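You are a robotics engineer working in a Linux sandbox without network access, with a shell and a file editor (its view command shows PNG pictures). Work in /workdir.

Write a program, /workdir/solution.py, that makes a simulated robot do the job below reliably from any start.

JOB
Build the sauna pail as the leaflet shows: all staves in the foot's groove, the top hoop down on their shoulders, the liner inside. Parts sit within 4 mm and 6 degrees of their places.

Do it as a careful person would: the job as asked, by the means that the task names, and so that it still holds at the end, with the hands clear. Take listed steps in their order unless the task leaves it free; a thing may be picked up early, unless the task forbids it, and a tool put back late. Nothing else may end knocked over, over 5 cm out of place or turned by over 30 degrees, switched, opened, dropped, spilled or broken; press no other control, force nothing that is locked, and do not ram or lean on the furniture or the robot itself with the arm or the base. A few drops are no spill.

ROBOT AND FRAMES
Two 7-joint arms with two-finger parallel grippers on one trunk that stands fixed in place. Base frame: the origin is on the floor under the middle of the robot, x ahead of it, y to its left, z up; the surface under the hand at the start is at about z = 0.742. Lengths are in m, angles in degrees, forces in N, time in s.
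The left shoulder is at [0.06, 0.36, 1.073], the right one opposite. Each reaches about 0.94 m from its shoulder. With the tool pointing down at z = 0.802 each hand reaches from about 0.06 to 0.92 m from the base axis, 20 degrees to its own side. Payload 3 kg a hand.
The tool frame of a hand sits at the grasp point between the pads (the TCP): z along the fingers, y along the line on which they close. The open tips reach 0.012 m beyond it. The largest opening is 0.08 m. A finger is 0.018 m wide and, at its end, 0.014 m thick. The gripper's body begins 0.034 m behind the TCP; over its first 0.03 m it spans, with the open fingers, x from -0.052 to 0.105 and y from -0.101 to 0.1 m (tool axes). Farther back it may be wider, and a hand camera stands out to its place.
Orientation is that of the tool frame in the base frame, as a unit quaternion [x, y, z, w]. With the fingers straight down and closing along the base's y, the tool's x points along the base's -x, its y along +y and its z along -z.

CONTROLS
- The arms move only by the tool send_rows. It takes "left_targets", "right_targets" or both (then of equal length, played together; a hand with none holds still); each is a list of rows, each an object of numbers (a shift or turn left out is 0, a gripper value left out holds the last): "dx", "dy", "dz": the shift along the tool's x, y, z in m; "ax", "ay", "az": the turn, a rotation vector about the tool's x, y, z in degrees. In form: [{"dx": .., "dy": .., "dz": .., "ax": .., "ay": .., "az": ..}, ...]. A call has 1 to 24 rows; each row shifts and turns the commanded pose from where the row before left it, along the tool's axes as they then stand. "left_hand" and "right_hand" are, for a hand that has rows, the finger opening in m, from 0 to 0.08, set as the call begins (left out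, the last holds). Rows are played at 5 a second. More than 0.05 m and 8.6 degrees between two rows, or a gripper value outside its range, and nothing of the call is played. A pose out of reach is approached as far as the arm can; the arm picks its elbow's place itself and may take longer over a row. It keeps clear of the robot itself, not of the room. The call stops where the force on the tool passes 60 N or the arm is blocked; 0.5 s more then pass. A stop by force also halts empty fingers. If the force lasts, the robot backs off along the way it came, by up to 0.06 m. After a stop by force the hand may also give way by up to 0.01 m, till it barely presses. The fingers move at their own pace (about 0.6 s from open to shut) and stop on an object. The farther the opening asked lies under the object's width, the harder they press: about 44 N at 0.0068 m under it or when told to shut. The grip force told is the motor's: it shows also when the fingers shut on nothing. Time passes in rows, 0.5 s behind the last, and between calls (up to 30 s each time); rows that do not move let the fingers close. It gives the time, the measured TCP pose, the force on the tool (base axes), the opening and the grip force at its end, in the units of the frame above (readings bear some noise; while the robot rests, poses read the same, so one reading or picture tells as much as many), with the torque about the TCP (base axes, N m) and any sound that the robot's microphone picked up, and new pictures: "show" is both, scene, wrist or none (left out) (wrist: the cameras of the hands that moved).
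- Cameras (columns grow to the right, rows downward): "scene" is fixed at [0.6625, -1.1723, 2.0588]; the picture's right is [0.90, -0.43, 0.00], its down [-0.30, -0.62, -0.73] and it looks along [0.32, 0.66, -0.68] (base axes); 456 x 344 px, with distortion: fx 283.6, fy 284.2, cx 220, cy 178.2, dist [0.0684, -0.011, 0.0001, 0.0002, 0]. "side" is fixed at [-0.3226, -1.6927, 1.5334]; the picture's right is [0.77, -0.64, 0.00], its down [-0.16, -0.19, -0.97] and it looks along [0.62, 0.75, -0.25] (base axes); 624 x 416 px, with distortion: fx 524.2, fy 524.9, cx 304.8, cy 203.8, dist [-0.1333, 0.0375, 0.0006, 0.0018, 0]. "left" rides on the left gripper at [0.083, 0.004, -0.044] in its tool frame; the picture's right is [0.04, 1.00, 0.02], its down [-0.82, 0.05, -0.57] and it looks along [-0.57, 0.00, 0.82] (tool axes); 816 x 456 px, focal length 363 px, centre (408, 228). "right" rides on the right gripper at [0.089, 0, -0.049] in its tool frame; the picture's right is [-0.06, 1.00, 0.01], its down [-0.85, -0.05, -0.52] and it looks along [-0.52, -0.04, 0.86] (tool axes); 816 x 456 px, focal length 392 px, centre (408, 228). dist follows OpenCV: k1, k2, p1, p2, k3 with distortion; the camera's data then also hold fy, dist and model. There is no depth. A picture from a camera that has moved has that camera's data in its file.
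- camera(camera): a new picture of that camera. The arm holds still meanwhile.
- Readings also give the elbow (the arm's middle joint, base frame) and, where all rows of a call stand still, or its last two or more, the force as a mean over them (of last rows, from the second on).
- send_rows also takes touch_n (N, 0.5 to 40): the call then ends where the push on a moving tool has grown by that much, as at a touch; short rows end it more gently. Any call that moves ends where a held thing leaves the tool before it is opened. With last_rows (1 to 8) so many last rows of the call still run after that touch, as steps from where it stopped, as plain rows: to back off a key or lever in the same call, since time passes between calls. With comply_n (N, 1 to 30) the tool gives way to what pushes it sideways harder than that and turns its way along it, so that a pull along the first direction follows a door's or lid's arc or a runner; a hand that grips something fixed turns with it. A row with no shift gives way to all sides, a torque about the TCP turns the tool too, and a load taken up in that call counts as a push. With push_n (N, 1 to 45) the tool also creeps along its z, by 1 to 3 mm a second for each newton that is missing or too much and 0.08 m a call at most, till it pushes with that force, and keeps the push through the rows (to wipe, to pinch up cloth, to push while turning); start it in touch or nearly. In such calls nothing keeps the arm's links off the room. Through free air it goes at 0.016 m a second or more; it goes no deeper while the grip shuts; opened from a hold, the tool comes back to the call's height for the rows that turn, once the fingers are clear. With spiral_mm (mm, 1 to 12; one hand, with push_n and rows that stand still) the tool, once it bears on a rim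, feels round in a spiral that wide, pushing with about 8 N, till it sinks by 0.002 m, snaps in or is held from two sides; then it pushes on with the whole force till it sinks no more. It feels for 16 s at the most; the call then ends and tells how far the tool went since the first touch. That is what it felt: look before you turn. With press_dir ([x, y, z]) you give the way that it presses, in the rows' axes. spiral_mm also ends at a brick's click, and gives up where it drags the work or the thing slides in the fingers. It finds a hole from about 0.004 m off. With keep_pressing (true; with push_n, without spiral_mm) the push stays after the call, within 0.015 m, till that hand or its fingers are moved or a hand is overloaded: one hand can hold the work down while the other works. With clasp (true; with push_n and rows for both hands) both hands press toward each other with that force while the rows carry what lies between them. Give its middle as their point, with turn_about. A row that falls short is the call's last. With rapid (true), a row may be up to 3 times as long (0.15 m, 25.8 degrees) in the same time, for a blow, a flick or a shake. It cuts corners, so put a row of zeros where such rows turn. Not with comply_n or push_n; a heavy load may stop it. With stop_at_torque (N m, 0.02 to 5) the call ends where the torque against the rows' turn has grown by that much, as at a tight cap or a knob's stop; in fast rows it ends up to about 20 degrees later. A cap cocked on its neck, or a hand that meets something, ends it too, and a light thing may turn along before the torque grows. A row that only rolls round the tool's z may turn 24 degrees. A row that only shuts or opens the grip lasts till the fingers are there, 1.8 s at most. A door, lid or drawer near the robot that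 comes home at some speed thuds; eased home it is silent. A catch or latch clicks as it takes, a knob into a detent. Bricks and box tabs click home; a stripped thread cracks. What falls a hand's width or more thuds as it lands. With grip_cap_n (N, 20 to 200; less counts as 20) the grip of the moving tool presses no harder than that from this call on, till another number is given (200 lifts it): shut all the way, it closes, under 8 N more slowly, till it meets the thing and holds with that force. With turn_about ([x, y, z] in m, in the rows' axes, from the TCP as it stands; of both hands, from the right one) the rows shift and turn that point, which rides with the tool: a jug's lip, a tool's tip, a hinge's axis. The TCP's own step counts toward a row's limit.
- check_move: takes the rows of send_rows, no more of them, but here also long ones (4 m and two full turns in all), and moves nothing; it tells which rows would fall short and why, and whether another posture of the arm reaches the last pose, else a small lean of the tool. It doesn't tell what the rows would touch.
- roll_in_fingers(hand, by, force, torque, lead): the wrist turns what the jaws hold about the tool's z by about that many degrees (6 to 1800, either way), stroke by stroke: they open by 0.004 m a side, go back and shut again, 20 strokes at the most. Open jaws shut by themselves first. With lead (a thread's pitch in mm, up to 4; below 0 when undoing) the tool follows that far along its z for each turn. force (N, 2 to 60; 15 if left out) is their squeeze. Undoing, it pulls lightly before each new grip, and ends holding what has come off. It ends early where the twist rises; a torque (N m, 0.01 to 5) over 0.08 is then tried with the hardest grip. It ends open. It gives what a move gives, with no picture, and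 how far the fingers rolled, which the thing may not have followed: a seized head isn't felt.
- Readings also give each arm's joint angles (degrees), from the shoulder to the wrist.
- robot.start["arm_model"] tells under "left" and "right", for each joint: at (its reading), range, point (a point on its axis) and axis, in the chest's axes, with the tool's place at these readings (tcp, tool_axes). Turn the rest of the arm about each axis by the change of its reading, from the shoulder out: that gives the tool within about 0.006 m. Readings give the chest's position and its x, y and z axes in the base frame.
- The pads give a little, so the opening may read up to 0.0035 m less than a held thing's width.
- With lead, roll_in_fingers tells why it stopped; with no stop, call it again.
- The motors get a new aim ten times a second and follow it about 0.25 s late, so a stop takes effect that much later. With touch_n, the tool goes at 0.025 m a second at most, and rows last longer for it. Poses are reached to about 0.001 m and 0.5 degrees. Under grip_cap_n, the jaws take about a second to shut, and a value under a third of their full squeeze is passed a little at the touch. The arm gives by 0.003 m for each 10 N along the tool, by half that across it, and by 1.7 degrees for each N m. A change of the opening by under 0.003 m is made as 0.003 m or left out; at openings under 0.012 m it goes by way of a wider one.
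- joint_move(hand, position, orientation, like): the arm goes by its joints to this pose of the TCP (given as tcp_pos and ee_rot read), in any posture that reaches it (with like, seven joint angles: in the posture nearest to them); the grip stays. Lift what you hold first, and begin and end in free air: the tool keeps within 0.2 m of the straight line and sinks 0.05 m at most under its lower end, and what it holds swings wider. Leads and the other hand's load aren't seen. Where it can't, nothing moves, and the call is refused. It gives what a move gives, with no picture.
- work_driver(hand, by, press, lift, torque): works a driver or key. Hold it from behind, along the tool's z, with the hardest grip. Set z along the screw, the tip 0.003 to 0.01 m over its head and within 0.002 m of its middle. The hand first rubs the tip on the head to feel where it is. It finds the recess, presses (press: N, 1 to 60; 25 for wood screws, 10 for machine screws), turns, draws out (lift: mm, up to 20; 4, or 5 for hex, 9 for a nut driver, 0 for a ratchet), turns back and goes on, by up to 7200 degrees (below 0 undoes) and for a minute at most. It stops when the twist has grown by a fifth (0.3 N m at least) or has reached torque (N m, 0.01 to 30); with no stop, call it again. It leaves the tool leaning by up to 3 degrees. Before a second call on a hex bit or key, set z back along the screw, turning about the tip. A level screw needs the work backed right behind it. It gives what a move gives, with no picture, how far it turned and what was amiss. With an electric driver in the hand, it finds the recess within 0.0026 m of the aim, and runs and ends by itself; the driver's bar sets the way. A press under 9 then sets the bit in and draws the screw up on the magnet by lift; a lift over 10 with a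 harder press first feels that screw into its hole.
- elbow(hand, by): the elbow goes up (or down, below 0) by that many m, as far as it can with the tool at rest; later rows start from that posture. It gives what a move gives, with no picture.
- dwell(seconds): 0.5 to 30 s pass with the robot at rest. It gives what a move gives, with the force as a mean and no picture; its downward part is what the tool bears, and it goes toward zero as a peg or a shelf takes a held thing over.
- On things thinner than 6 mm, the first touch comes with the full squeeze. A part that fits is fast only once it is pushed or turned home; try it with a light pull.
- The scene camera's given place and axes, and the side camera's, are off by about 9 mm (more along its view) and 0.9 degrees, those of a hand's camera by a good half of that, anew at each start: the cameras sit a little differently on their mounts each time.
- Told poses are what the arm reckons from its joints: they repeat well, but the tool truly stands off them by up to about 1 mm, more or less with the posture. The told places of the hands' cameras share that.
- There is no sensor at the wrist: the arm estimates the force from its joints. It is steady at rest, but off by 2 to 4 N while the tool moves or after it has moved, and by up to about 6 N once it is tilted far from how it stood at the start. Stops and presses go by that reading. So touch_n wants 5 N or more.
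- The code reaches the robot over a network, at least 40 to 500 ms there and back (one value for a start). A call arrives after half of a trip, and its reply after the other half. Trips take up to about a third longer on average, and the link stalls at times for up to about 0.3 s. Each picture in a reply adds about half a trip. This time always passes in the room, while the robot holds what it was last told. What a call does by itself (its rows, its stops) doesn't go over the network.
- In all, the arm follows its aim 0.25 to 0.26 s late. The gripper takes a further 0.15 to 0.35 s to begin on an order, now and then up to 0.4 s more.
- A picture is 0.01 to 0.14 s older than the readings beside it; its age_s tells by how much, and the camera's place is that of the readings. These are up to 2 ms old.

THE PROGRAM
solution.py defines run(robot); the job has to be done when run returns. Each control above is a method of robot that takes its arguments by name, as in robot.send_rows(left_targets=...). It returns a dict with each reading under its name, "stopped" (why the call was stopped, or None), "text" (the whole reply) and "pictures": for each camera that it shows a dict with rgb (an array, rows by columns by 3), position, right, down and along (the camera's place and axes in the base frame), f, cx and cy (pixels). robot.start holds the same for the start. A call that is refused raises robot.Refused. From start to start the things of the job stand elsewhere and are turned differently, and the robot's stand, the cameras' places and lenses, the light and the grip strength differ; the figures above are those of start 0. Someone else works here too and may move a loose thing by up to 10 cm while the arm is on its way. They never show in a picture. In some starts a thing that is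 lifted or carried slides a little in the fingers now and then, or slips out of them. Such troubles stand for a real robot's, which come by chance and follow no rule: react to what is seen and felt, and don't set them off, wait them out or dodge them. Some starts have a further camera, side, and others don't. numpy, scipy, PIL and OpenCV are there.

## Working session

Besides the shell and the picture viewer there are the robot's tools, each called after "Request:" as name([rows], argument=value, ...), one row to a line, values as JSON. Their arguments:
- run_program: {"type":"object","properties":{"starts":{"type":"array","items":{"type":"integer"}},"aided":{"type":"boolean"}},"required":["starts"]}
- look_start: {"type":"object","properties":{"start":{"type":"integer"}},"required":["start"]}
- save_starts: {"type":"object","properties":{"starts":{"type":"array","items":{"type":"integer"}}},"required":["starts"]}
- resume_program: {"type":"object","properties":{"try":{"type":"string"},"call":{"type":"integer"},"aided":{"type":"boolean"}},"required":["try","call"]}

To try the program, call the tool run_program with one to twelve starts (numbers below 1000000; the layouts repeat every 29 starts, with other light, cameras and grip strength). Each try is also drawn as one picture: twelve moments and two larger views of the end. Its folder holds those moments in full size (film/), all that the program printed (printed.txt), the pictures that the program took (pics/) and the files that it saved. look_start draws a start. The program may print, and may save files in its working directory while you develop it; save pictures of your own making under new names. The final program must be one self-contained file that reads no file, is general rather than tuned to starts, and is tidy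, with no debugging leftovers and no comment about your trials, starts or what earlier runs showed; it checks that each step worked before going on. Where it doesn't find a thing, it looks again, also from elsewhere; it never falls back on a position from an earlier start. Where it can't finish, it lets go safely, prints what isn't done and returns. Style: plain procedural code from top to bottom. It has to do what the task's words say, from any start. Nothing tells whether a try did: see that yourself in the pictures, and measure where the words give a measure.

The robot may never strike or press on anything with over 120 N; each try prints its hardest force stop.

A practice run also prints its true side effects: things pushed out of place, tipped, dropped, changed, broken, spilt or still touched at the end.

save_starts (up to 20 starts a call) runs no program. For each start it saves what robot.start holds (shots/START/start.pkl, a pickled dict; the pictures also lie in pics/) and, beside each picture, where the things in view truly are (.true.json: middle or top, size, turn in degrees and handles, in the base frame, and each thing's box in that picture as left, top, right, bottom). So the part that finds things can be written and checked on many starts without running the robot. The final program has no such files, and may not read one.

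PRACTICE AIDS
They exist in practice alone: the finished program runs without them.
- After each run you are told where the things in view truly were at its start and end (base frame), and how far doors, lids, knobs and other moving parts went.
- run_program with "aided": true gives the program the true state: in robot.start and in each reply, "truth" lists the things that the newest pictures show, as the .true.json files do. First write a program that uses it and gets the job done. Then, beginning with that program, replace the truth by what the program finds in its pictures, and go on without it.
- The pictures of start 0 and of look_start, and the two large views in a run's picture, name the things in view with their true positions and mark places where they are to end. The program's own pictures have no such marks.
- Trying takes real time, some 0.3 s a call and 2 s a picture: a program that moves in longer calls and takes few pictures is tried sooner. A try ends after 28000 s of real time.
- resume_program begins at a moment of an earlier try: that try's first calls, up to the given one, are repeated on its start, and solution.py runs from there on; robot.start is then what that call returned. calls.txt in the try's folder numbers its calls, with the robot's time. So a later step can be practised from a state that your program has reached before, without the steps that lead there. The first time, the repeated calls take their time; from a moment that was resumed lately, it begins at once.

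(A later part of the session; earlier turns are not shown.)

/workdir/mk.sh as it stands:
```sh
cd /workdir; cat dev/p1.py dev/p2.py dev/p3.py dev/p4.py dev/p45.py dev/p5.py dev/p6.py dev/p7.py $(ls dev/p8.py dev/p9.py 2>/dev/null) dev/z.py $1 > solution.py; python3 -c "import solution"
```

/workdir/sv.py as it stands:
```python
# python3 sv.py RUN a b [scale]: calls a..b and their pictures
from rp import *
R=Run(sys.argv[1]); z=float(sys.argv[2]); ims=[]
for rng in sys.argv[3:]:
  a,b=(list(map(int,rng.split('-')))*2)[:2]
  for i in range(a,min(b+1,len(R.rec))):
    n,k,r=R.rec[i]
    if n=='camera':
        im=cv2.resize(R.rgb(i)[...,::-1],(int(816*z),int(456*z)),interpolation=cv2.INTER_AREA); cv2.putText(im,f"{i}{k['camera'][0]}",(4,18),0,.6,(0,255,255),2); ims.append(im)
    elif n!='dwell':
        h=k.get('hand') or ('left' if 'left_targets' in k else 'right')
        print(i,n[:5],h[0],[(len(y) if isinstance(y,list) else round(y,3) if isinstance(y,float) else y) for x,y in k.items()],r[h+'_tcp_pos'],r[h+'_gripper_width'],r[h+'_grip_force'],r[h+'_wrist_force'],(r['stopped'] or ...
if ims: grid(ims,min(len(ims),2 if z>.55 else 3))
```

```bash
cd /workdir && cat dev/p6.py
```

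```text
# ---------------------------------------------------------------- choosing hand and grip

def stave_seat(job, slot):
    return job["foot"]["pose"] @ turn("z", 180 - 45 * slot) @ kit_shift(job, 0, -GROOVE_RADIUS, GROOVE_FLOOR)


def seats(job, kind, slot):
    """The poses in which a part counts as fitted."""
    if kind in STAVES:
        return [stave_seat(job, slot)]
    height, step = (GROOVE_FLOOR + SHOULDER, 45) if kind == "hoop" else (DISC_TOP, 30)
    return [job["foot"]["pose"] @ turn("z", yaw) @ kit_shift(job, 0, 0, height) for yaw in range(0, 360, step)]


def leaning_seats(job, slot):
    """For a seat just out of reach: the stave in the groove's mouth, leaning inward along its neighbour's edge."""
    mouth, away = stave_seat(job, slot) @ kit_shift(job, 0, 0, 15), np.sign(slot - 4.5) * 0.414 * (slot > 0)
    return [mouth @ turn("x", -tilt) @ turn("y", away * tilt) for tilt in (2, 3, 4, 5, 6)]


def tips_at(spot, heading, lean):
    """The tool pose, leaned about its closing line, that brings the lowest edge of the fingertips to the spot's height."""
    drop = 12 * np.cos(np.radians(lean)) + 9 * abs(np.sin(np.radians(lean)))
    return spot @ shift(0, 0, drop * MM) @ turn("z", heading) @ turn("y", 180 + lean)


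def top_grips(job, part, heading, lean):
    """Staves are held by the faces or the edges of their top, hoop and liner by the wall: tool pose, width (mm), cost."""
    kind, cost = part["kind"], (lean / 20) ** 2
    if kind == "stave":
        faces = [(tips_at(kit_shift(job, aside, 1.2, 85), heading, lean), 7.4, cost + (aside / 13) ** 2)
                 for aside in (0, -7, 7, -13, 13, -19, 19, -24, 24)]
        edge = kit_shift(job, 0, -2.5, SHOULDER) @ turn("z", heading + 90)
        return faces + [(tips_at(edge @ shift(back * MM * np.sin(np.radians(lean)), 0, 0), 0, lean), 57, cost + back / 5)
                        for back in (5, 10)]
    if kind == "handle":
        return [(tips_at(kit_shift(job, 0, 1, 138), heading, lean), 6.1, cost),
                (tips_at(kit_shift(job, 0, 1, 147), heading + 90, lean), 36.4, cost + 2)]
    radius, height, wall = (HOOP_RADIUS, HOOP_TOP - 10, 2.2) if kind == "hoop" else (LINER_RADIUS, LINER_TOP - 15, 4)
    return [(tips_at(turn("z", yaw) @ kit_shift(job, 0, radius, height), heading, lean), wall, 3 * cost) for yaw in range(0, 360, 45)]


def side_grips(job, part, heading, lean):
    """A fallen stave is held by its long edges, with the fingertips just short of its underside."""
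    upper = np.sign(part["pose"][2, 1])
    spots = {z: kit_shift(job, 0, -3.9 * upper, z) @ turn("x", -90 * upper) for z in range(15, 76, 10)}
    return [(tips_at(spot, heading + 90, lean), 57.5, ((z - 47) / 20) ** 2 + (lean / 15) ** 2) for z, spot in spots.items()]


def grips(job, part, family=top_grips, hands=HANDS):
    """Ways to hold a part: the hand, the tool's pose in the part's frame, the held width and a cost."""
    leans = (0, -8, 8, -15, 15, -20, 20, -25, 25, -30, 30, -35, 35, -42, 42, -50, 50, -58, 58)
    own, options = job["scale"] * SHAPES[part["kind"]]["cloud"], []
    for hand, heading, lean in product(hands, (0, 180), leans):
        for index, (pose, width, cost) in enumerate(family(job, part, heading, lean)):
            name = (part["kind"], hand, heading, width, lean, index)
            cost += sum(1.0 * (failed == name) + 0.5 * (failed[:4] == name[:4]) for failed in job["failed grips"])
            if distance_to_boxes(gripper_boxes(job, hand, 0.0)[6:], apply(inv(pose), own)) > 5 * MM:
                options.append({"hand": hand, "pose": pose, "width": width * MM * job["scale"], "name": name, "cost": cost})
    return options


def has_fallen(part):
    return part["kind"] in STAVES and tilt_of(part["pose"]) > FALLEN


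def distance_to_boxes(boxes, points):
    """The least distance from the points to the boxes, up to 10 mm."""
    points = points[points[:, 2] < 0.022]
    points = points[((points > boxes[:, 0].min(0) - 0.01) & (points < boxes[:, 1].max(0) + 0.01)).all(1)]
    gaps = np.maximum(np.maximum(boxes[:, None, 0] - points, points - boxes[:, None, 1]), 0)
    return np.sqrt((gaps ** 2).sum(2).min(initial=0.01 ** 2))


def surroundings(job, part):
    return np.vstack([cloud_of(job, thing) for thing in others(job, part)])


def pose_cost(job, hand, pose, opening, cloud, margin=2.5 * MM):
    """How near a tool pose and the rise from it come to the arm's limits, the cloud, the board and the leaflet."""
    if tilt_of(pose) < 115:
        return np.inf
    length, roll, bend = np.min([spare_reach(hand, raised(pose, height)) for height in (0, 0.125)], axis=0)
    if length < margin or roll < 4000 * margin or bend < 3000 * margin:
        return np.inf
    boxes = arm_boxes(job, hand, pose, opening)
    corners = apply(pose, corners_of(boxes))
    _, depths, heights = apply(inv(job["board"]), corners).transpose(2, 0, 1)
    gap = min(((0.14 - depths) * 0.88 + heights * 0.48).min(), heights[2:].min())
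    if gap < margin or (heights[:2] + BOARD_THICKNESS * MM * off_board(job, corners[:2], 8)).min() < margin - 0.004:
        return np.inf
    gap = min(gap, distance_to_boxes(boxes, apply(inv(pose), cloud)))
    if gap < margin:
        return np.inf
    stretch = max(0, 0.03 - length) * 60 + max(0, 0.006 - length) * 1000
    return stretch + max(0, 25 - roll) / 15 + max(0, 25 - bend) / 10 + max(0, 0.008 - gap) * 500


def on_board(job, pose):
    """Whether a part's pose is outside the foot."""
    return norm((pose - job["foot"]["pose"])[:2, 3]) > 0.08


def release_pose(job, part, goal):
    """The hoop is let go on the staves' tips, since no finger fits inside it farther down."""
    return raised(goal, 0.025) if part["kind"] == "hoop" and not on_board(job, goal) else goal


def grip_costs(job, options, part, poses, room, wanted=True):
    """The cost of each wanted grip (columns) with the part in each of the poses (rows)."""
    cloud, costs = surroundings(job, part), np.full((len(poses), len(options)), np.inf)
    for row, column in np.argwhere(np.broadcast_to(wanted, costs.shape)):
        grip = options[column]
        costs[row, column] = pose_cost(job, grip["hand"], poses[row] @ grip["pose"], grip["width"] + room, cloud)
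    return costs


def taking_costs(job, options, part, pose):
    return grip_costs(job, options, part, [pose], FINGER_ROOM)[0] + [grip["cost"] for grip in options]


def free_places(job, part):
    """Upright poses on the board with room to set the part down."""
    tree = cKDTree(surroundings(job, part)[:, :2])
    if part["kind"] in STAVES:
        spots, yaws = [(0, -125), (60, -125), (220, -110), (230, -20), (300, -90), (300, 0)], range(0, 360, 45)
    else:
        spots, yaws = product((250, 290), (-85, -20, 40)), (0, 22)
    spots = sorted({(side * x, y) for x, y in spots for side in (-1, 1)}, key=norm)
    poses = [job["board"] @ kit_shift(job, x, y, 0) @ turn("z", yaw) for x, y in spots for yaw in yaws]
    return [pose for pose in poses if tree.query(cloud_of(job, {**part, "pose": pose})[:, :2])[0].min() > 0.012]


def place_cost(job, part, place):
    """A stave is best stood where it would neither leave the board nor meet another stave if it toppled."""
    if part["kind"] not in STAVES or not on_board(job, place):
        return 0.0
    neighbours = [apply(inv(place), other["pose"][:3, 3]) for other in loose_parts(job) if other is not part and other["kind"] in STAVES]
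    hits = any(abs(x) < 0.06 and abs(y) < 0.12 for x, y, _ in neighbours)
    return 1.5 * hits + 2.0 * off_board(job, apply(place, [(0, -0.06, 0), (0, 0.06, 0)])).any()


def plan_route(job, parts, goals, places, hands=HANDS):
    """The cheapest transfer of one of the parts to a goal, or to a place for a change of grip on the way there; or None."""
    options = grips(job, parts[0], top_grips, hands)
    own = np.array([grip["cost"] for grip in options])
    taking = np.vstack([grip_costs(job, options, part, [part["pose"]], FINGER_ROOM) for part in parts])
    if not goals or not np.isfinite(taking).any():
        return None
    wanted = np.array([[grip["width"] < 0.045 or on_board(job, goal) for grip in options] for goal in goals])
    fitting = grip_costs(job, options, parts[0], [release_pose(job, parts[0], goal) for goal in goals], RELEASE_ROOM, wanted)
    fitting += [[place_cost(job, parts[0], goal)] for goal in goals]
    first, second = own + taking.min(0), own + fitting.min(0)
    index = np.argmin(first + second - own)
    cost, goal = (first + second - own)[index], goals[fitting[:, index].argmin()]
    for place in places:
        extra = STOPOVER_COST + place_cost(job, parts[0], place)
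        wanted = np.minimum(first + second.min(), second + first.min()) + extra < cost
        if wanted.any():
            resting = grip_costs(job, options, parts[0], [place], FINGER_ROOM, wanted)[0]
            total = (first + resting).min() + (second + resting).min() + extra
            if total < cost:
                cost, goal, index = total, place, np.argmin(first + resting)
    return {"part": parts[taking[:, index].argmin()], "grip": options[index], "goal": goal, "cost": cost} if cost < np.inf else None


def without(job, thing, *added):
    """The job with a scene that is only imagined."""
    return {**job, "things": [other for other in job["things"] if other is not thing] + list(added)}


def offers(job, part, hand):
    """Poses between the arms in which a stave, held from its upper side, points its top up toward the other hand."""
    upper, middle = np.sign(part["pose"][2, 1]), shift(0.62, 0, job["board"][2, 3] + 0.29)
    facing = turn("z", 90 - 90 * upper * SIDE[hand]) @ kit_shift(job, 0, 0, -50)
    return [middle @ turn("z", yaw) @ turn("x", SIDE[hand] * tilt) @ facing for yaw in (0, -20, 20, -40, 40) for tilt in (45, 35, 55)]


def plan_handover(job, part, goals, places):
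    """A transfer that begins with the other hand lifting a fallen stave by its edges and offering it; or None."""
    options, plans = grips(job, part, side_grips), []
    costs = taking_costs(job, options, part, part["pose"])
    for index in np.argsort(costs):
        grip, cost = options[index], costs[index] + STOPOVER_COST
        if cost >= min([40] + [plan["cost"] - 2 for plan in plans]):
            break
        poses = offers(job, part, grip["hand"])
        offering = grip_costs(job, [grip], part, poses, FINGER_ROOM)[:, 0]
        if np.isfinite(offering.min()):
            offered = {**part, "pose": poses[offering.argmin()]}
            scene = without(job, part, offered, {"kind": "hand", "pose": offered["pose"] @ grip["pose"]})
            plan = plan_route(scene, [offered], goals, places, [OTHER[grip["hand"]]])
            if plan:
                cost += offering.min() + plan["cost"]
                plans.append({**plan, "part": part, "first grip": grip, "offer": offered["pose"], "cost": cost})
    return cheapest(plans)


def cheapest(plans):
    return min(filter(None, plans), key=lambda plan: plan["cost"], default=None)


def plan_transfer(job, parts, goals, places):
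    handover = plan_handover(job, parts[0], goals, places) if has_fallen(parts[0]) else None
    return cheapest([plan_route(job, parts, goals, places), handover])


def by_urgency(job, parts):
    """Groups of parts to try in turn: fallen staves, one that could hardly be taken once the pail stands, those around it."""
    fallen = [[part] for part in sorted(filter(has_fallen, parts), key=lambda part: -cloud_of(job, part)[:, 2].mean())]
    standing = [part for part in parts if not has_fallen(part)]
    built = {**job, "things": [job["foot"]] + [{"kind": kind, "pose": stave_seat(job, slot)} for kind, slot in STEPS[:8]]}
    options = grips(job, standing[0]) if standing else []
    for part in standing:
        if part["kind"] == "stave" and taking_costs(built, options, part, part["pose"]).min() > 8:
            return fallen + [[other] for other in sorted(standing, key=lambda other: difference(other["pose"], part["pose"])[0])]
    return fallen + [standing] if standing else fallen


def plan_step(job, parts, kind, slot):
    """The next transfer toward this seat; at need, one that sets aside a part that is in the way. None if there is none."""
    groups = by_urgency(job, parts)
    for goals in [seats(job, kind, slot)] + ([[seat] for seat in leaning_seats(job, slot)] if slot in (0, 1, 6, 7) else []):
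        for group in groups:
            plan = plan_transfer(job, group, goals, free_places(job, group[0]))
            if plan:
                return plan
        for blocker, part in product(loose_parts(job), parts):
            if blocker["kind"] != kind and difference(blocker["pose"], part["pose"])[0] < 0.2:
                places = [pose for pose in free_places(job, blocker) if difference(pose, part["pose"])[0] > 0.18]
                if plan_transfer(without(job, blocker), [part], goals, free_places(job, part)):
                    plan = plan_transfer(job, [blocker], places, [])
                    if plan:
                        return plan
    return None


def plan_drag(job, part):
    """A way to slide a lying stave, under the shut fingertips, to where a hand fits around it; or None."""
    if abs(part["pose"][2, 1]) < 0.8:
        return None
    spot = (part["pose"] @ kit_shift(job, 0, 4.9 * np.sign(part["pose"][2, 1]), 50))[:3, 3]
    cloud, options, plans = surroundings(job, part), grips(job, part, side_grips), []
    options = [grip for grip in options if grip["cost"] < 4]
    tools = [(hand, tips_at(shift(*spot), board_heading(job) + heading, lean), (lean / 15) ** 2)
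             for hand, heading, lean in product(HANDS, range(0, 360, 30), (0, -15, 15, -30, 30))]
    tree, own = cKDTree(cloud), cloud_of(job, part) + 0.005 * UP
    for angle in (0, 15, 30, 60, 90, 120, 150, 165, 180, 195, 210, 240, 270, 300, 330, 345):
        direction, costs = apply(turn("z", angle), square_to(UP, part["pose"][:3, 2])), np.zeros(len(tools))
        ways = np.outer(np.arange(0, 0.25, 0.015), direction)
        touching = [np.isfinite(tree.query(own + way, distance_upper_bound=3 * MM)[0]).sum() for way in ways]
        for way, count in zip(ways, touching):
            for index in np.flatnonzero(np.isfinite(costs)):
                hand, pose, cost = tools[index]
                costs[index] = max(costs[index], cost + pose_cost(job, hand, shift(*way) @ pose, 0.0, cloud))
            if count > touching[0] + 3 or off_board(job, spot + way, -20) > off_board(job, spot, -20) or costs.min() == np.inf:
                break
            cost = costs.min() + taking_costs(job, options, part, shift(*way) @ part["pose"]).min()
            if cost < np.inf and way.any():
                hand, pose, _ = tools[costs.argmin()]
                cost += 15 * norm(way) + 5 * abs(np.sin(np.radians(angle)))
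                plans.append({"part": part, "hand": hand, "pose": pose, "way": way, "cost": cost})
    return cheapest(plans)


def press_spots(job, kind):
    """Where the shut fingertips may bear on a part, in its frame. On the hoop they pass outside the staves' tips."""
    if kind in STAVES:
        return [kit_shift(job, 0, 2, STAVE_TOP if kind == "stave" else HANDLE_TOP) @ turn("z", yaw) for yaw in range(0, 180, 30)]
    spot = kit_shift(job, 0, 68.8, HOOP_TOP) @ shift(0, 0.014, 0) if kind == "hoop" else kit_shift(job, 0, LINER_RADIUS, LINER_TOP)
    return [turn("z", yaw) @ spot for yaw in range(0, 360, 45)]


def plan_press(job, part, seat):
    """A hand and its pose on the seated part, at a spot where the part now stands high, that spot's offset and name; or None."""
    best, limit, cloud = None, np.inf, surroundings(job, part)
    for index, spot in enumerate(press_spots(job, part["kind"])):
        offset = (part["pose"] @ spot - seat @ spot)[:3, 3]
        for hand, heading, lean in product(HANDS, (0, 180), (0, -8, 8, -15, 15, -22, 22, -30, 30, -38, 38)):
            pose, cost = tips_at(seat @ spot, heading, lean), (lean / 30) ** 2 - offset[2] / MM
            name = ("press", part["kind"], hand, heading, index)
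            cost += 2 * job["failed grips"].count(name)
            if cost < limit:
                cost += 0.5 * pose_cost(job, hand, raised(pose, 0.008), 0.0, cloud)
            if cost < limit:
                best, limit = (hand, pose, offset, name), cost
    return best
```

```bash
cd /workdir && python3 sv.py 017_start3 0.5 272-275 297-300 322-326; echo; python3 sv.py 017_start14 0.5 272-275 297-300;  echo; python3 sv.py 017_start7 0.5 153-160 198-202; sed -n '/\[15[0-9]\]/p' runs/017_start7/log.txt | cut -c1-200; python3 sv.py 017_start11 1 378-395 >/dev/null
```

```text
272 send_ r [7, 8] [0.7368, -0.0215, 0.7667] 0.0182 0.1 [0.3, -1.8, 2.2] 
273 send_ r [1, 0.0] [0.7368, -0.0214, 0.7668] 0.0024 30.9 [0.3, -1.4, 1.8] 
274 send_ r [3] [0.7359, -0.0216, 0.7964] 0.0024 31.4 [0.7, 0.5, -0.7] 
275 send_ r [13] [0.7355, -0.0224, 0.9323] 0.0 23.9 [1.7, -1.2, 0.5] stopped in row 5 (right hand): the held thing left
297 send_ r [8, 8] [0.7654, -0.0688, 0.7671] 0.0182 0.1 [1.0, -1.1, 0.0] 
298 send_ r [1, 0.0] [0.765, -0.069, 0.7667] 0.0024 30.8 [1.9, -1.9, 1.7] 
299 send_ r [4] [0.7642, -0.0689, 0.7964] 0.0024 30.8 [1.2, 1.4, -1.9] 
300 send_ r [13] [0.7643, -0.0692, 0.9181] 0.0 23.0 [1.8, -1.5, -0.3] stopped in row 5 (right hand): the held thing left
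322 send_ r [8, 8] [0.7258, 0.0027, 0.7769] 0.0185 0.1 [0.3, -1.4, 1.8] 
323 send_ r [1, 0.0] [0.7257, 0.003, 0.777] 0.0024 31.4 [0.7, -0.5, 2.6] 
324 send_ r [4] [0.7256, 0.0021, 0.8072] 0.0024 31.2 [1.4, 0.6, -1.3] 
325 send_ r [12] [0.6799, -0.2042, 0.9802] 0.0024 30.8 [2.4, -0.4, -0.1] 

272 send_ r [8, 8] [0.715, 0.0461, 0.7766] 0.0184 0.1 [0.2, -2.2, 0.3] 
273 send_ r [1, 0.0] [0.715, 0.0461, 0.7763] 0.0023 54.4 [0.3, -2.0, 0.2] 
274 send_ r [3] [0.7151, 0.0462, 0.806] 0.0023 53.8 [2.7, -1.2, -1.4] 
275 send_ r [13] [0.714, 0.0427, 0.9832] 0.0 37.2 [-0.6, -2.4, 1.1] stopped in row 7 (right hand): the held thing left
297 send_ r [8, 8] [0.7473, 0.0009, 0.7755] 0.0181 0.1 [1.5, -2.9, 0.9] 
298 send_ r [1, 0.0] [0.7471, 0.0011, 0.7754] 0.0023 53.8 [0.5, -3.2, 0.8] 
299 send_ r [3] [0.7467, 0.0014, 0.805] 0.0023 54.0 [0.0, -2.2, -1.1] 
300 send_ r [13] [0.6444, -0.2487, 0.9839] 0.0023 54.1 [0.0, -3.4, -1.6] 

153 send_ l [4] [0.6628, 0.186, 0.8873] 0.0232 0.0 [2.0, -1.1, 1.4] 
156 send_ l [8, 8] [0.663, 0.1855, 0.8525] 0.0232 0.0 [-0.3, 0.5, 2.7] 
157 send_ l [1, 0.0] [0.6632, 0.1852, 0.8518] 0.0065 48.1 [1.7, -0.7, 3.1] 
158 send_ l [3] [0.662, 0.1852, 0.8823] 0.0 34.6 [3.3, -0.4, 2.3] stopped in row 3 (left hand): the held thing left 
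159 send_ l [1, 0.017] [0.6619, 0.1851, 0.8823] 0.017 0.1 [3.2, -0.4, 2.2] 
160 send_ l [3] [0.6618, 0.1859, 0.9121] 0.017 0.1 [1.8, -1.3, 1.3] 
200 send_ l [8, 8] [0.6635, 0.1846, 0.8816] 0.0232 0.0 [1.2, 0.2, 2.2] 
201 send_ l [1, 0.0] [0.6634, 0.1846, 0.8811] 0.0 34.8 [1.3, 0.0, 2.3] 
202 send_ l [1, 0.017] [0.6634, 0.1846, 0.8811] 0.017 0.0 [1.4, 0.1, 2.2] 
[150] views [  0.87   1.51  -0.08   0.09   0.04   0.01   0.8  138.  ] [ -0.43   1.26  -0.34   0.01   0.06   0.     0.82 116.5 ] [-0.19 -0.05  0.07]
[150] rest 0.85 [ 0.75 82.5 ] [ 0.89 77.5 ]
[150] misfit [0.5 0.3 0.4 0.1]
[150] ===== stave 4 left w 7 cost 1.0  [-133.  -49. -180.] [  0.66   0.19   0.85 103.12 -19.46  -4.53] [  0.68   0.05   0.86 -76.84  19.47   4.57]
[153] views [  0.47   0.35  -0.15  -0.03   0.03  -0.06   0.88 129.5 ] [-0.16  0.14  0.07]
[153] check st 0.91/88/0.0 st 0.85/86/0.0 ho 0.85/42/0.0
[156] views [  0.41   0.67   0.28  -0.03   0.04  -0.05   0.8  111.5 ] [-0.2   0.14  0.09]
[156] check st 0.91/88/0.0 st 0.85/64/0.0
[156] target [  0.94 175.  ]
[159]   stop l 318.7 stopped in row 3 (left hand): the held thing left the tool; the commanded pose is now the measured one [3.3, -0.4, 2.3] 0.0 
[159] FAILED False
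```

View /workdir/m.png

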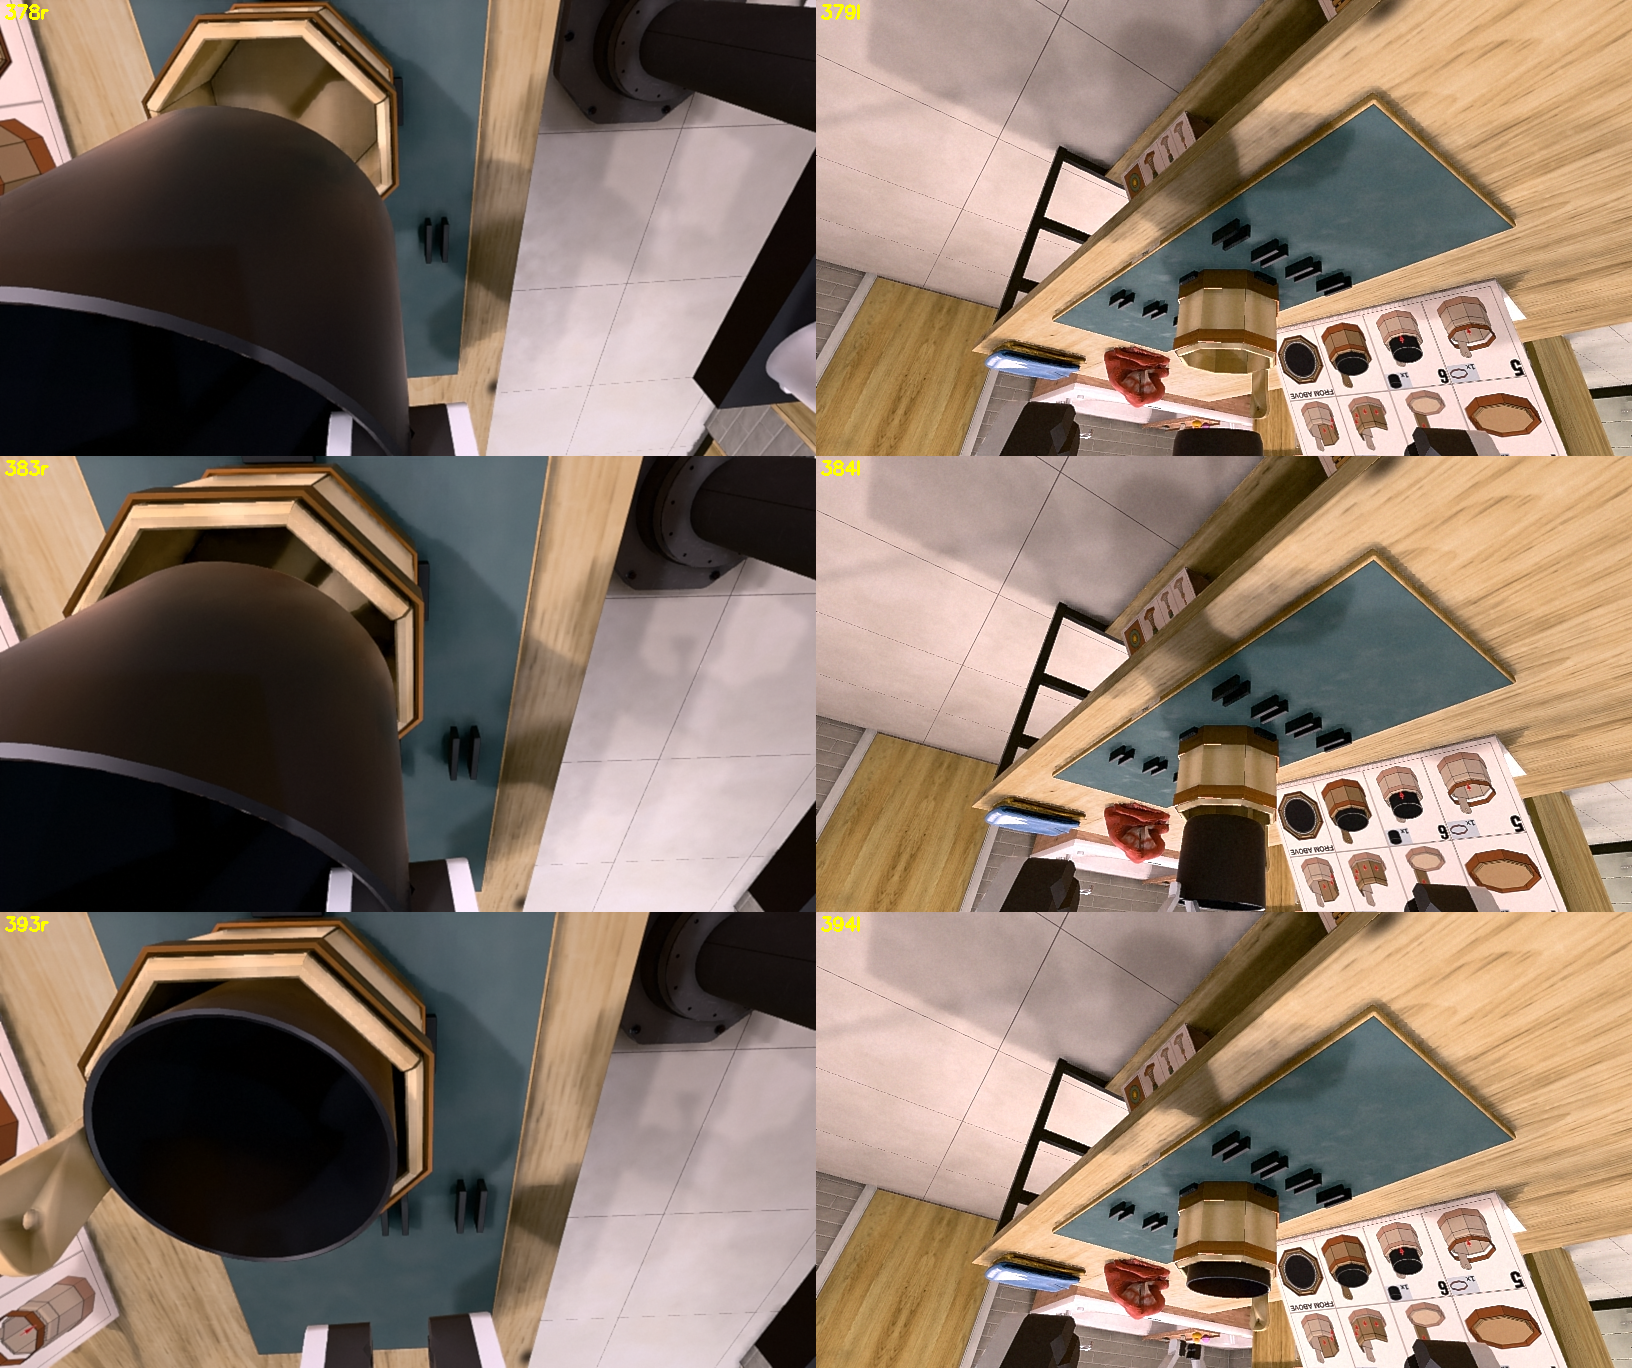

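```bash
cd /workdir && sed -n '272,280p' runs/017_start3/calls.txt | cut -c1-200; cat > solution.py <<'E'
def show(robot,what):
    r=robot.camera(camera='right')
    t=[t for t in r['truth'] if 'hoop' in t['name']]
    print(what,[(x['centre'],x['tilt']) for x in t])
def run(robot):
    print(robot.start['right_tcp_pos'],robot.start['right_gripper_width'])
    show(robot,'start')
    for i in range(8):
        r=robot.send_rows(right_targets=[{'dz':-0.01}]*2)
        show(robot,(r['time_s'],r['right_tcp_pos'],r['right_gripper_width'],r['stopped']))
E
```

```text
272 511.5 s camera
273 514.3 s send_rows
274 515.5 s send_rows
275 516.9 s send_rows
276 518.8 s send_rows
277 520.2 s send_rows
278 521.8 s send_rows
279 522.8 s send_rows
280 524.2 s dwell
```

Request:
resume_program(try="017_start3", call=275, aided=true)

```text
start 3: the program ran to its end; ended at 532 s after 17 calls; force stops 0; side effects: none; picture: runs/018_start3/film.png
truly, at the start (base frame, m): long handle stave middle [0.809, -0.133, 0.833], turned 82.0 degrees; pail stave middle [0.766, -0.41, 0.8], turned -99.0 degrees; pail stave middle [0.703, -0.4, 0.8], turned -99.0 degrees; pail stave middle [0.623, -0.367, 0.8], turned 85.0 degrees; pail stave middle [0.578, -0.381, 0.8], turned 81.0 degrees; pail stave middle [0.62, -0.104, 0.8], turned 81.0 degrees; pail stave middle [0.683, -0.114, 0.8], turned 81.0 degrees; pail stave middle [0.724, -0.123, 0.8], turned -92.0 degrees; copper top hoop middle [0.805, -0.009, 0.756], turned 146.0 degrees; black pail liner middle [0.525, -0.496, 0.798], turned 131.0 degrees
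truly, at the end (base frame, m): long handle stave middle [0.779, -0.27, 0.837], turned 81.0 degrees; pail stave middle [0.647, -0.25, 0.804], turned -99.0 degrees; pail stave middle [0.66, -0.3, 0.804], turned -53.0 degrees; pail stave middle [0.722, -0.194, 0.804], turned 171.0 degrees; pail stave middle [0.673, -0.206, 0.804], turned -144.0 degrees; pail stave middle [0.703, -0.326, 0.804], turned -8.0 degrees; pail stave middle [0.752, -0.314, 0.804], turned 36.0 degrees; pail stave middle [0.766, -0.22, 0.804], turned 126.0 degrees; copper top hoop middle [0.805, -0.009, 0.756], turned 146.0 degrees; black pail liner middle [0.525, -0.496, 0.798], turned 131.0 degrees; pail foot middle [0.713, -0.26, 0.761], turned -99.0 degrees; pail work board middle [0.693, -0.257, 0.75], turned -99.0 degrees; pail leaflet middle [0.986, -0.346, 0.868], turned -103.0 degrees
[0.7359, -0.0219, 0.7962] 0.0024
start [([0.805, -0.009, 0.784], 1)]
(518.7, [0.7358, -0.0219, 0.8164], 0.0024, None) [([0.805, -0.009, 0.805], 1)]
(520.6, [0.7363, -0.0223, 0.8367], 0.0024, None) [([0.805, -0.01, 0.824], 1)]
(522.4, [0.7358, -0.0222, 0.8563], 0.0024, None) [([0.805, -0.01, 0.844], 1)]
(524.3, [0.7361, -0.022, 0.8764], 0.0, 'stopped in row 2 (right hand): the held thing left the tool; the commanded pose is now the measured one') [([0.805, -0.009, 0.756], 0)]
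(526.1, [0.7359, -0.0215, 0.8964], 0.0, None) [([0.805, -0.009, 0.756], 0)]
(527.8, [0.7354, -0.0223, 0.916], 0.0, None) [([0.805, -0.009, 0.756], 0)]
(529.6, [0.736, -0.0218, 0.9365], 0.0, None) [([0.805, -0.009, 0.756], 0)]
(531.4, [0.7355, -0.0221, 0.9559], 0.0, None) [([0.805, -0.009, 0.756], 0)]
```

```bash
cd /workdir && sh mk.sh && cat rp.py ut.py ed.py && cat dev/p45.py
```

```text
from ut import *
def log(*a): print(*a)
def true(*a): pass
def mark(*a): pass
import ut
ut.log=log; ut.true=true; ut.mark=mark; ut.JOB=[]
np.set_printoptions(legacy='1.25')
class Run:
    """recorded try: .view(i,job) gives the view of call index i (0-based), .job(i) the last marked state before it"""
    def __init__(s,d):
        s.d=d=glob.glob(f'/workdir/runs/{d}')[0]; s.start,s.rec,s.states=pickle.load(open(d+'/rec.pkl','rb'))
        fs=sorted((f for f in glob.glob(d+'/pics/*.png') if '/000_' not in f),key=lambda f:int(f.split('/')[-1].split('_')[0]))
        s.cams=[i for i,r in enumerate(s.rec) if r[0]=='camera']; s.files=dict(zip(s.cams,fs[-len(s.cams):]))
    def job(s,i): 
        import copy
        return copy.deepcopy(([j for n,j in s.states if n<=i] or [s.states[0][1]])[-1])
    def rgb(s,i): return cv2.imread(s.files[i])[...,::-1].copy()
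    def view(s,i,job):
        j=i
        while j>=0 and s.rec[j][0] in('camera','check_move'): j-=1
        note_reply(job,s.rec[j][2] if j>=0 else s.start)
        c=s.rec[i][1]['camera']; rgb=s.rgb(i); v=make_view(job,c,{**s.rec[i][2]['pictures'][c],'rgb':rgb}); v['rgb']=rgb; v['i']=i; v['age']=s.rec[i][2]['pictures'][c].get('age_s')
        return v
    def truth(s,idx):
        T=[]
        for i in idx:
            for t in s.rec[i][2].get('truth',[]):
                if t['name'] in KIND and not any(b['name']==t['name'] and norm(np.subtract(b['centre'],t['centre']))<.003 for b in T): T.append(t)
        return [dict(kind=KIND[t['name']],pose=tp(t),t=t) for t in T]
    def fresh(s):
        job=dict(tool={},mount={},error={h:np.eye(4) for h in HANDS},fingers={h:np.eye(4) for h in HANDS},aim={h:np.eye(4) for h in HANDS},random=np.random.default_rng(0),scale=1.0); note_reply(job,s.start)
        job['board']=find_board(job,[make_view(job,c,p) for c,p in s.start['pictures'].items()]); return job
import os,pickle,sys,time
os.environ['OMP_NUM_THREADS']='1';os.environ['OPENBLAS_NUM_THREADS']='1'
import glob
for _f in sorted(glob.glob('/workdir/dev/p[0-9]*.py')): exec(compile(open(_f).read(),_f,'exec'))
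np.set_printoptions(suppress=True,linewidth=200,precision=2)
KIND={'long handle stave':'handle','pail stave':'stave','copper top hoop':'hoop','black pail liner':'liner','pail foot':'foot'}
def tp(t): return shift(t['centre'][0],t['centre'][1],t['foot_top_z'][0])@turn('z',t['yaw'])
def vec(P): v=to_vector(P); return np.r_[v[:3]*1e3,np.degrees(v[3:])]
def load(path):
    L=pickle.load(open(path,'rb'))
    job=dict(tool={},mount={},error={h:np.eye(4) for h in HANDS},fingers={h:np.eye(4) for h in HANDS},aim={h:np.eye(4) for h in HANDS},random=np.random.default_rng(0),scale=1.0)
    V=[];T=[]
    for e in L:
        job['reply']=e['reply']; job['tool']=e['tool']
        v=make_view(job,e['camera'],e['picture']); v['rgb']=e['picture']['rgb']; V.append(v)
        for t in e['reply'].get('truth',[]):
            if not any(b['name']==t['name'] and b.get('centre')==t.get('centre') for b in T): T.append(t)
    k=[t['size'][0]/.732 for t in T if 'board' in t['name']] or [t['size'][2]/.172 for t in T if 'long' in t['name']]
    return job,V,[dict(kind=KIND[t['name']],pose=tp(t),t=t) for t in T if t['name'] in KIND],k[0]
def draw(job,view,things,scenery=(),z=2,crop=None):
    im=cv2.resize(np.ascontiguousarray(view['rgb'][...,::-1]),None,fx=z,fy=z,interpolation=cv2.INTER_CUBIC)
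    for t in things:
        e,o=edges_in_view(job,view,t,[*things,*scenery])
        px=project(job,view,apply(t['pose'],job['scale']*e[:,0]))[0]
        for p,q in zip(px,o): cv2.circle(im,tuple(np.round(((p+.5)*z-.5)*16).astype(int)),14,(255,255,0) if q else (255,0,255),-1,cv2.LINE_AA,4)
    if crop is not None:
        c=(project(job,view,crop[0])[0]*z).astype(int); w,h=crop[1:]
        im=cv2.getRectSubPix(im,(w,h),(float(c[0]),float(c[1])))
    return im
def grid(ims,n=2,name='m.png'):
    ims=list(ims)
    while len(ims)%n: ims.append(ims[0]*0)
    cv2.imwrite(name,np.vstack([np.hstack(ims[i:i+n]) for i in range(0,len(ims),n)]))
import re
def sub(f,*pairs):
    f='/workdir/dev/'+f+'.py'; s=open(f).read()
    for a,b in zip(pairs[::2],pairs[1::2]):
        assert a in s,(f,a)
        s=s.replace(a,b)
    open(f,'w').write(s)
def fn(f,name,new):
    f='/workdir/dev/'+f+'.py'; s=open(f).read()
    a=s.index('def %s('%name); m=re.compile(r'\n\n+(?=\S)|\n*\Z').search(s,a)
    open(f,'w').write(s[:a]+new.strip('\n')+s[m.start():] if new else s[:a]+s[m.end():])


# ---------------------------------------------------------------- finding things

def edge_distances(view):
    """For eight directions, the distance in pixels to the picture's nearest edge of about that direction."""
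    if "distances" not in view:
        dx, dy = (cv2.Sobel(view["image"], -1, *order) * 1250 for order in ((1, 0), (0, 1)))
        thin = cv2.Canny(dx.astype(np.int16), dy.astype(np.int16), 100, 220, L2gradient=True) > 0
        double = np.arctan2(-2 * (dx * dy).sum(2), (dy * dy - dx * dx).sum(2))
        layers = [cv2.distanceTransform((~thin | (np.cos(double - i * np.pi / 4) < 0.8)).astype(np.uint8), cv2.DIST_L2, 3)
                  for i in range(8)]
        view["distances"] = np.minimum(np.stack(layers, -1) + 0.5, 255).astype(np.uint8)
    return view["distances"]


def some_of(items, count):
    return items[np.random.default_rng(0).permutation(len(items))[:count]]


def placed(poses, points, weight=1.0):
    """The points (or, with weight 0, directions) in each of many poses."""
    return points @ poses[:, :3, :3].transpose(0, 2, 1) + weight * poses[:, None, :3, 3]


def exact(pose):
    return from_vector(to_vector(pose.astype(float)))


def pixels_and_directions(job, view, points, along):
    pixels, inside = project(job, view, points)
    run = project(job, view, points + MM * along)[0] - pixels
    return pixels, np.round(np.arctan2(run[:, 1], run[:, 0]) * 8 / np.pi).astype(int) % 8, inside


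def likeness(job, views, kind, poses, tolerance, shown=None):
    """A quick score from 0 to 1 for many poses of a shape: are there edges near its outline, or near the shown edges?"""
    hits, tried = np.zeros(len(poses)), np.zeros(len(poses))
    for view, edges in zip(views, shown or [some_of(SHAPES[kind]["edges"], 300 if kind == "liner" else 90)] * len(views)):
        eye = eye_of(job, view)[:3, 3]
        for first in range(0, len(poses), 2000):
            batch = poses[first:first + 2000]
            sight = (eye - batch[:, None, :3, 3]) @ batch[:, :3, :3] - job["scale"] * edges[:, 0]
            outline = np.einsum("ijk,jk->ij", sight, edges[:, 2]) * np.einsum("ijk,jk->ij", sight, edges[:, 3]) < 0
            used = outline | (shown is not None)
            points, along = placed(batch, job["scale"] * edges[:, 0])[used], placed(batch, edges[:, 1], 0.0)[used]
            pixels, direction, inside = pixels_and_directions(job, view, points, along)
            miss = look_up(edge_distances(view), pixels, direction) * norm(points - eye, axis=1) / view["focal"][0]
            owner = first + np.nonzero(used)[0]
            hits += np.bincount(owner, inside / (1 + (miss / tolerance) ** 2), len(poses))
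            tried += np.bincount(owner, inside, len(poses))
    return hits / (tried + 20)


def of_right_colour(job, views, kind, poses):
    """Those of the poses in which the views would not see bare board on a stave, nor mostly light on the black liner."""
    shape = SHAPES[kind]
    inner = shape["middle"] + (some_of(shape["cloud"], 16) - shape["middle"]) * (0.8, 0.3, 0.8)
    layer, share = ("light", 0.4) if kind == "liner" else ("green", 0.06)
    wrong, seen = np.zeros(len(poses)), np.zeros(len(poses))
    for view in views if kind != "hoop" else ():
        pixels, inside = project(job, view, placed(poses, job["scale"] * inner))
        wrong, seen = wrong + (inside * look_up(view[layer], pixels)).mean(1), seen + inside.mean(1)
        keep = wrong < 0.15 + share * len(views)
        poses, wrong, seen = poses[keep], wrong[keep], seen[keep]
    return poses[wrong < 0.15 + share * seen]


def pose_grid(origin, half_x, half_y, pitch, attitudes):
    """Each attitude at each point of a level grid (mm) around the origin."""
    xs, ys = (np.arange(-(half // pitch), half // pitch + 1) * pitch * MM for half in (half_x, half_y))
    places = np.array([origin @ shift(x, y, 0) for x in xs for y in ys], np.float32)
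    return (places[:, None] @ np.array(attitudes, np.float32)).reshape(-1, 4, 4)


def best_poses(job, views, kind, poses, tolerance, count):
    """The most likely of the poses, no two of them at the same place."""
    poses = np.concatenate([of_right_colour(job, views, kind, poses[first:first + 20000]) for first in range(0, len(poses), 20000)])
    scores = likeness(job, views, kind, poses, tolerance)
    middles = placed(poses, SHAPES[kind]["middle"][None])[:, 0]
    best = []
    while len(best) < count and scores.max(initial=0) > 0.2:
        index = scores.argmax()
        best.append(exact(poses[index]))
        scores[norm(middles - middles[index], axis=1) < 4 * tolerance] = 0
    return best


def camera_leeways(job, views):
    mounts = [leeway(mount, (4, 4, 7), 0.6, about=mount["told"]) for mount in job["mount"].values()]
    return mounts + [leeway(view, 0.8, 0.12, about=view["told"]) for view in views]


def slide_over(job, view, thing, span=50):
    """Slide and zoom the thing's edges over one picture: the best score, and the view's pose that it stands for."""
    edges = edges_in_view(job, view, thing, [thing])[0]
    points = apply(thing["pose"], job["scale"] * edges[:, 0])
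    pixels, directions = pixels_and_directions(job, view, points, edges[:, 1] @ thing["pose"][:3, :3].T)[:2]
    middle = apply(inv(eye_of(job, view)), points.mean(0))
    centre = project(job, view, points.mean(0))[0]
    layers = 1 / (1 + (edge_distances(view).transpose(2, 0, 1) / np.float32(1.7)) ** 2)
    layers = np.pad(layers, ((0, 0), (2 * span, 2 * span), (2 * span, 2 * span)), constant_values=0.25)
    best = (0.0, view["pose"])
    for zoom in np.arange(0.87, 1.15, 0.012):
        corners = np.round(centre + zoom * (pixels - centre)).astype(int) + span
        corners = np.clip(corners, 0, np.array(layers.shape[:0:-1]) - 2 * span)
        scores = sum(layers[d, y:y + 2 * span, x:x + 2 * span] for (x, y), d in zip(corners, directions)) / len(pixels)
        if scores.max() > best[0]:
            pixel = centre + np.array(np.unravel_index(scores.argmax(), scores.shape))[::-1] - span
            seen = np.r_[(pixel - view["centre"]) / view["focal"], 1.0] * middle[2] / zoom
            best = (scores.max(), shift(*eye_of(job, view)[:3, :3] @ (middle - seen)) @ view["pose"])
    return best


def find_foot(job, views):
    """Find the foot near its place on the board, and with it the kit's scale and how the cameras sit."""
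    poses = pose_grid(job["board"], 60, 60, 5, [raised(turn("z", yaw), -0.003) for yaw in (-4, -2, 0, 2, 4)])
    foot = {"kind": "foot", "pose": exact(poses[likeness(job, views, "foot", poses, 5 * MM).argmax()])}
    clear = []
    for hand in HANDS:
        whole = [view for view in views if view["camera"] == hand and project(job, view, cloud_of(job, foot))[1].mean() > 0.7]
        slides = [slide_over(job, view, foot) for view in whole]
        enough = max([0.35] + [0.8 * score for score, _ in slides])
        clear += [{**view, "pose": pose} for view, (score, pose) in zip(whole, slides) if score > enough]
    ways = [leeway(foot, 20, (0.02, 0.02, 5))]
    fit(job, clear, [foot], ways + [leeway(view, 3, 0.3) for view in clear], (4, 3, 2))
    fit(job, clear, [foot], ways + camera_leeways(job, clear), (3, 3, 2), scale_spread=0.03)
    fit(job, views, [foot], ways + camera_leeways(job, views), (4, 3, 2), scale_spread=0.03)
    log('foot',np.array([support(job, clear, foot)[0],support(job, views, foot)[0]]),[vec(inv(m['told'])@m['pose']) for m in job['mount'].values()])
    return foot if support(job, views, foot)[0] > STILL_THERE else None


def find_fingers(job, hand, views):
    """From now on, count this tool's poses from where its camera sees the open pads.

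    In the mean of several pictures only the fingers stay sharp.
    """
    mean = {**views[0], "image": np.mean([view["image"] for view in views], 0), "openings": {}, "pose": np.eye(4)}
    unscaled, pads = {**job, "scale": 1.0}, {"kind": "pads", "pose": np.eye(4)}
    fit(unscaled, [mean], [pads], [leeway(pads, 1, (0.01, 0.01, 0.5))], (14, 8, 4, 2))
    offset = pads["pose"]
    log('pads',vec(offset),support(unscaled, [mean], pads))
    if support(unscaled, [mean], pads)[0] > FOUND and norm(offset[:3, 3]) < 0.003:
        job["fingers"][hand] = offset
        job["mount"][hand] = {key: inv(offset) @ pose for key, pose in job["mount"][hand].items()}
        job["tool"][hand], job["aim"][hand] = job["tool"][hand] @ offset, job["aim"][hand] @ offset


def best_nearby(job, views, shown, pose, spread, pivot, tolerance):
    """Of random poses around this one, the one in which the shown edges match the pictures best."""
    changes = spread * job["random"].normal(size=(400, 6)) * np.linspace(0, 1, 400)[:, None] ** 0.3
    moves = np.tile(np.eye(4), (len(changes), 1, 1))
    moves[:, :3, :3], moves[:, :3, 3] = Rotation.from_rotvec(changes[:, 3:]).as_matrix(), changes[:, :3]
    poses = pose @ pivot @ moves @ inv(pivot)
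    return poses[np.argmax(likeness(job, views, None, poses, tolerance, shown) - 0.001 * ((changes / spread) ** 2).sum(1))]


def track(job, views, thing, millimetres, degrees, pivot=np.eye(4)):
    """Find a thing that may be off its pose by about so much, and give its support.

    A fit from where it is thought to be competes with one after a shrinking random search.
    """
    scenery = others(job, thing)
    rover = dict(thing)
    way = leeway(rover, millimetres, degrees, pivot)
    for share, tolerance in SEARCH_ROUNDS:
        shown = [some_of(edges_in_view(job, view, rover, [rover, *scenery])[0], 100) for view in views]
        rover["pose"] = best_nearby(job, views, shown, rover["pose"], share * way["spread"], pivot, tolerance)
    fit(job, views, [rover], [way], (4, 3, 2), scenery)
    fit(job, views, [thing], [leeway(thing, millimetres, degrees, pivot)], (6, 4, 3, 2), scenery)
    stayed, roved = (support(job, views, trial, scenery)[0] for trial in (thing, rover))
    if roved < stayed + 0.04:
        return stayed
    thing["pose"] = rover["pose"]
    return roved


def register(job, view, things):
    """Bring a view roughly into line with the things, whose places are known."""
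    edges = []
    for thing in things:
        turned = edges_in_view(job, view, thing, others(job, None))[0] @ thing["pose"][:3, :3].T
        turned[:, 0] += thing["pose"][:3, 3] / job["scale"]
        edges.append(turned)
    shown, drift = [some_of(np.concatenate(edges), 250)], np.eye(4)
    for share, tolerance in SEARCH_ROUNDS:
        drift = best_nearby(job, [view], shown, drift, share * leeway(view, 1, 0.15)["spread"], view["pose"], 0.6 * tolerance)
    view["pose"] = inv(drift) @ view["pose"]


def among(thing, things):
    return any(thing is other for other in things)


def others(job, thing):
    return [other for other in [job["rails"], *job["things"]] if other is not thing]


def overlaps(job, thing):
    """Whether the thing would share its room with a known one."""
    tree = cKDTree(np.vstack([cloud_of(job, other) for other in job["things"] if other is not thing]))
    return np.isfinite(tree.query(cloud_of(job, thing), distance_upper_bound=3 * MM)[0]).mean() > 0.15


def missing(job, kind):
    """How many parts of a kind are not located; the handle stave also counts among the staves."""
    kinds = STAVES if kind == "stave" else (kind,)
    return KIT.get(kind, 1) - sum(thing["kind"] in kinds for thing in job["things"])


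def admit(job, part):
    if missing(job, part["kind"]) and not overlaps(job, part):
        job["things"].append(part)


def upright_poses(job, kind, origin, half_x, half_y):
    """Poses of a part that stands on the board or on the bench close by it, within so many mm of the origin."""
    pitch, yaws = {"stave": (4, np.arange(0, 180, 10)), "hoop": (6, np.arange(0, 45, 7.5)), "liner": (6, [0])}[kind]
    poses = pose_grid(origin, half_x, half_y, pitch, [turn("z", yaw) for yaw in yaws])
    inside, outside = (0, 45) if kind == "stave" else (-70, 150)
    beside = off_board(job, poses[:, :3, 3], inside) & ~off_board(job, poses[:, :3, 3], outside)
    return np.concatenate([poses[~off_board(job, poses[:, :3, 3], -inside)], raised(poses[beside], -BOARD_THICKNESS * MM)])


def fallen_poses(job, origin, half, yaws, tilts, rolls, levels):
    """Poses of a stave that lies or leans, with its lower end within so many mm of the origin."""
    attitudes = [turn("z", yaw) @ turn("x", tilt) @ turn("z", roll) for yaw, tilt, roll in product(yaws, tilts, rolls)]
    resting = [raised(pose, -cloud_of(job, {"kind": "stave", "pose": pose})[:, 2].min()) for pose in attitudes]
    return pose_grid(origin, half, half, 5, [raised(pose, z * MM) for pose in resting for z in levels])


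def examine(job, views, kind, pose):
    """The part that fits the views best near this pose, whichever way round it is, with its score."""
    middle = middle_of(job, kind)
    flips, room = [np.eye(4)], (3, 3)
    if kind == "stave" and tilt_of(pose) < FALLEN:
        flips, room = [np.eye(4), turn("z", 180)], ((2.5, 2.5, 0.4), (0.15, 0.1, 4))
    elif kind == "stave":
        flips, room = [np.eye(4)] + [turn(axis, 180) for axis in "xyz"], (4, 4)
    trials = [{"kind": kind, "pose": pose @ middle @ flip @ inv(middle)} for flip in flips]
    for trial in trials:
        trial["score"] = track(job, views, trial, *room, middle) + (0.1 if kind == "liner" else 0.0)
        if kind == "stave" and missing(job, "handle"):
            top = support(job, views, {**trial, "kind": "grip"}, job["things"])[0]
            if top > 0.35 or missing(job, "stave") == 1:
                trial["kind"], trial["score"] = "handle", trial["score"] + 0.3 * (top - 0.35)
    log('cand',kind,vec(inv(job['board'])@pose),np.array([t['score'] for t in trials]))
    return max(trials, key=lambda trial: trial["score"])


def find_among(job, views, kind, pose_sets, least):
    """Take into the scene the missing parts of a kind that the views show near any of these poses, the clearest first."""
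    doubtful = []
    for poses in pose_sets:
        if missing(job, kind):
            for pose in best_poses(job, views, kind, poses, (2.5 if kind == "stave" else 3.6) * MM, 3 * missing(job, kind) + 12):
                if missing(job, kind) and not overlaps(job, {"kind": kind, "pose": pose}):
                    part = examine(job, views, kind, pose)
                    if part["score"] > 0.68:
                        admit(job, part)
                    elif part["score"] > least:
                        doubtful.append(part)
    for part in sorted(doubtful, key=lambda part: -part["score"]):
        if missing(job, kind):
            admit(job, part)


def refine_scene(job, views):
    """Fit all that is found, the kit's scale and the cameras' mounts to the views together."""
    ways = [leeway(thing, 2, (2, 2, 2) if thing["kind"] in ("hoop", "liner") else (0.05, 0.05, 2)) for thing in job["things"]]
    fit(job, views, job["things"], ways + camera_leeways(job, views), (4, 4, 3, 2, 2), [job["rails"]], 0.02)
    job["board"] = job["rails"]["pose"] = job["foot"]["pose"]
```

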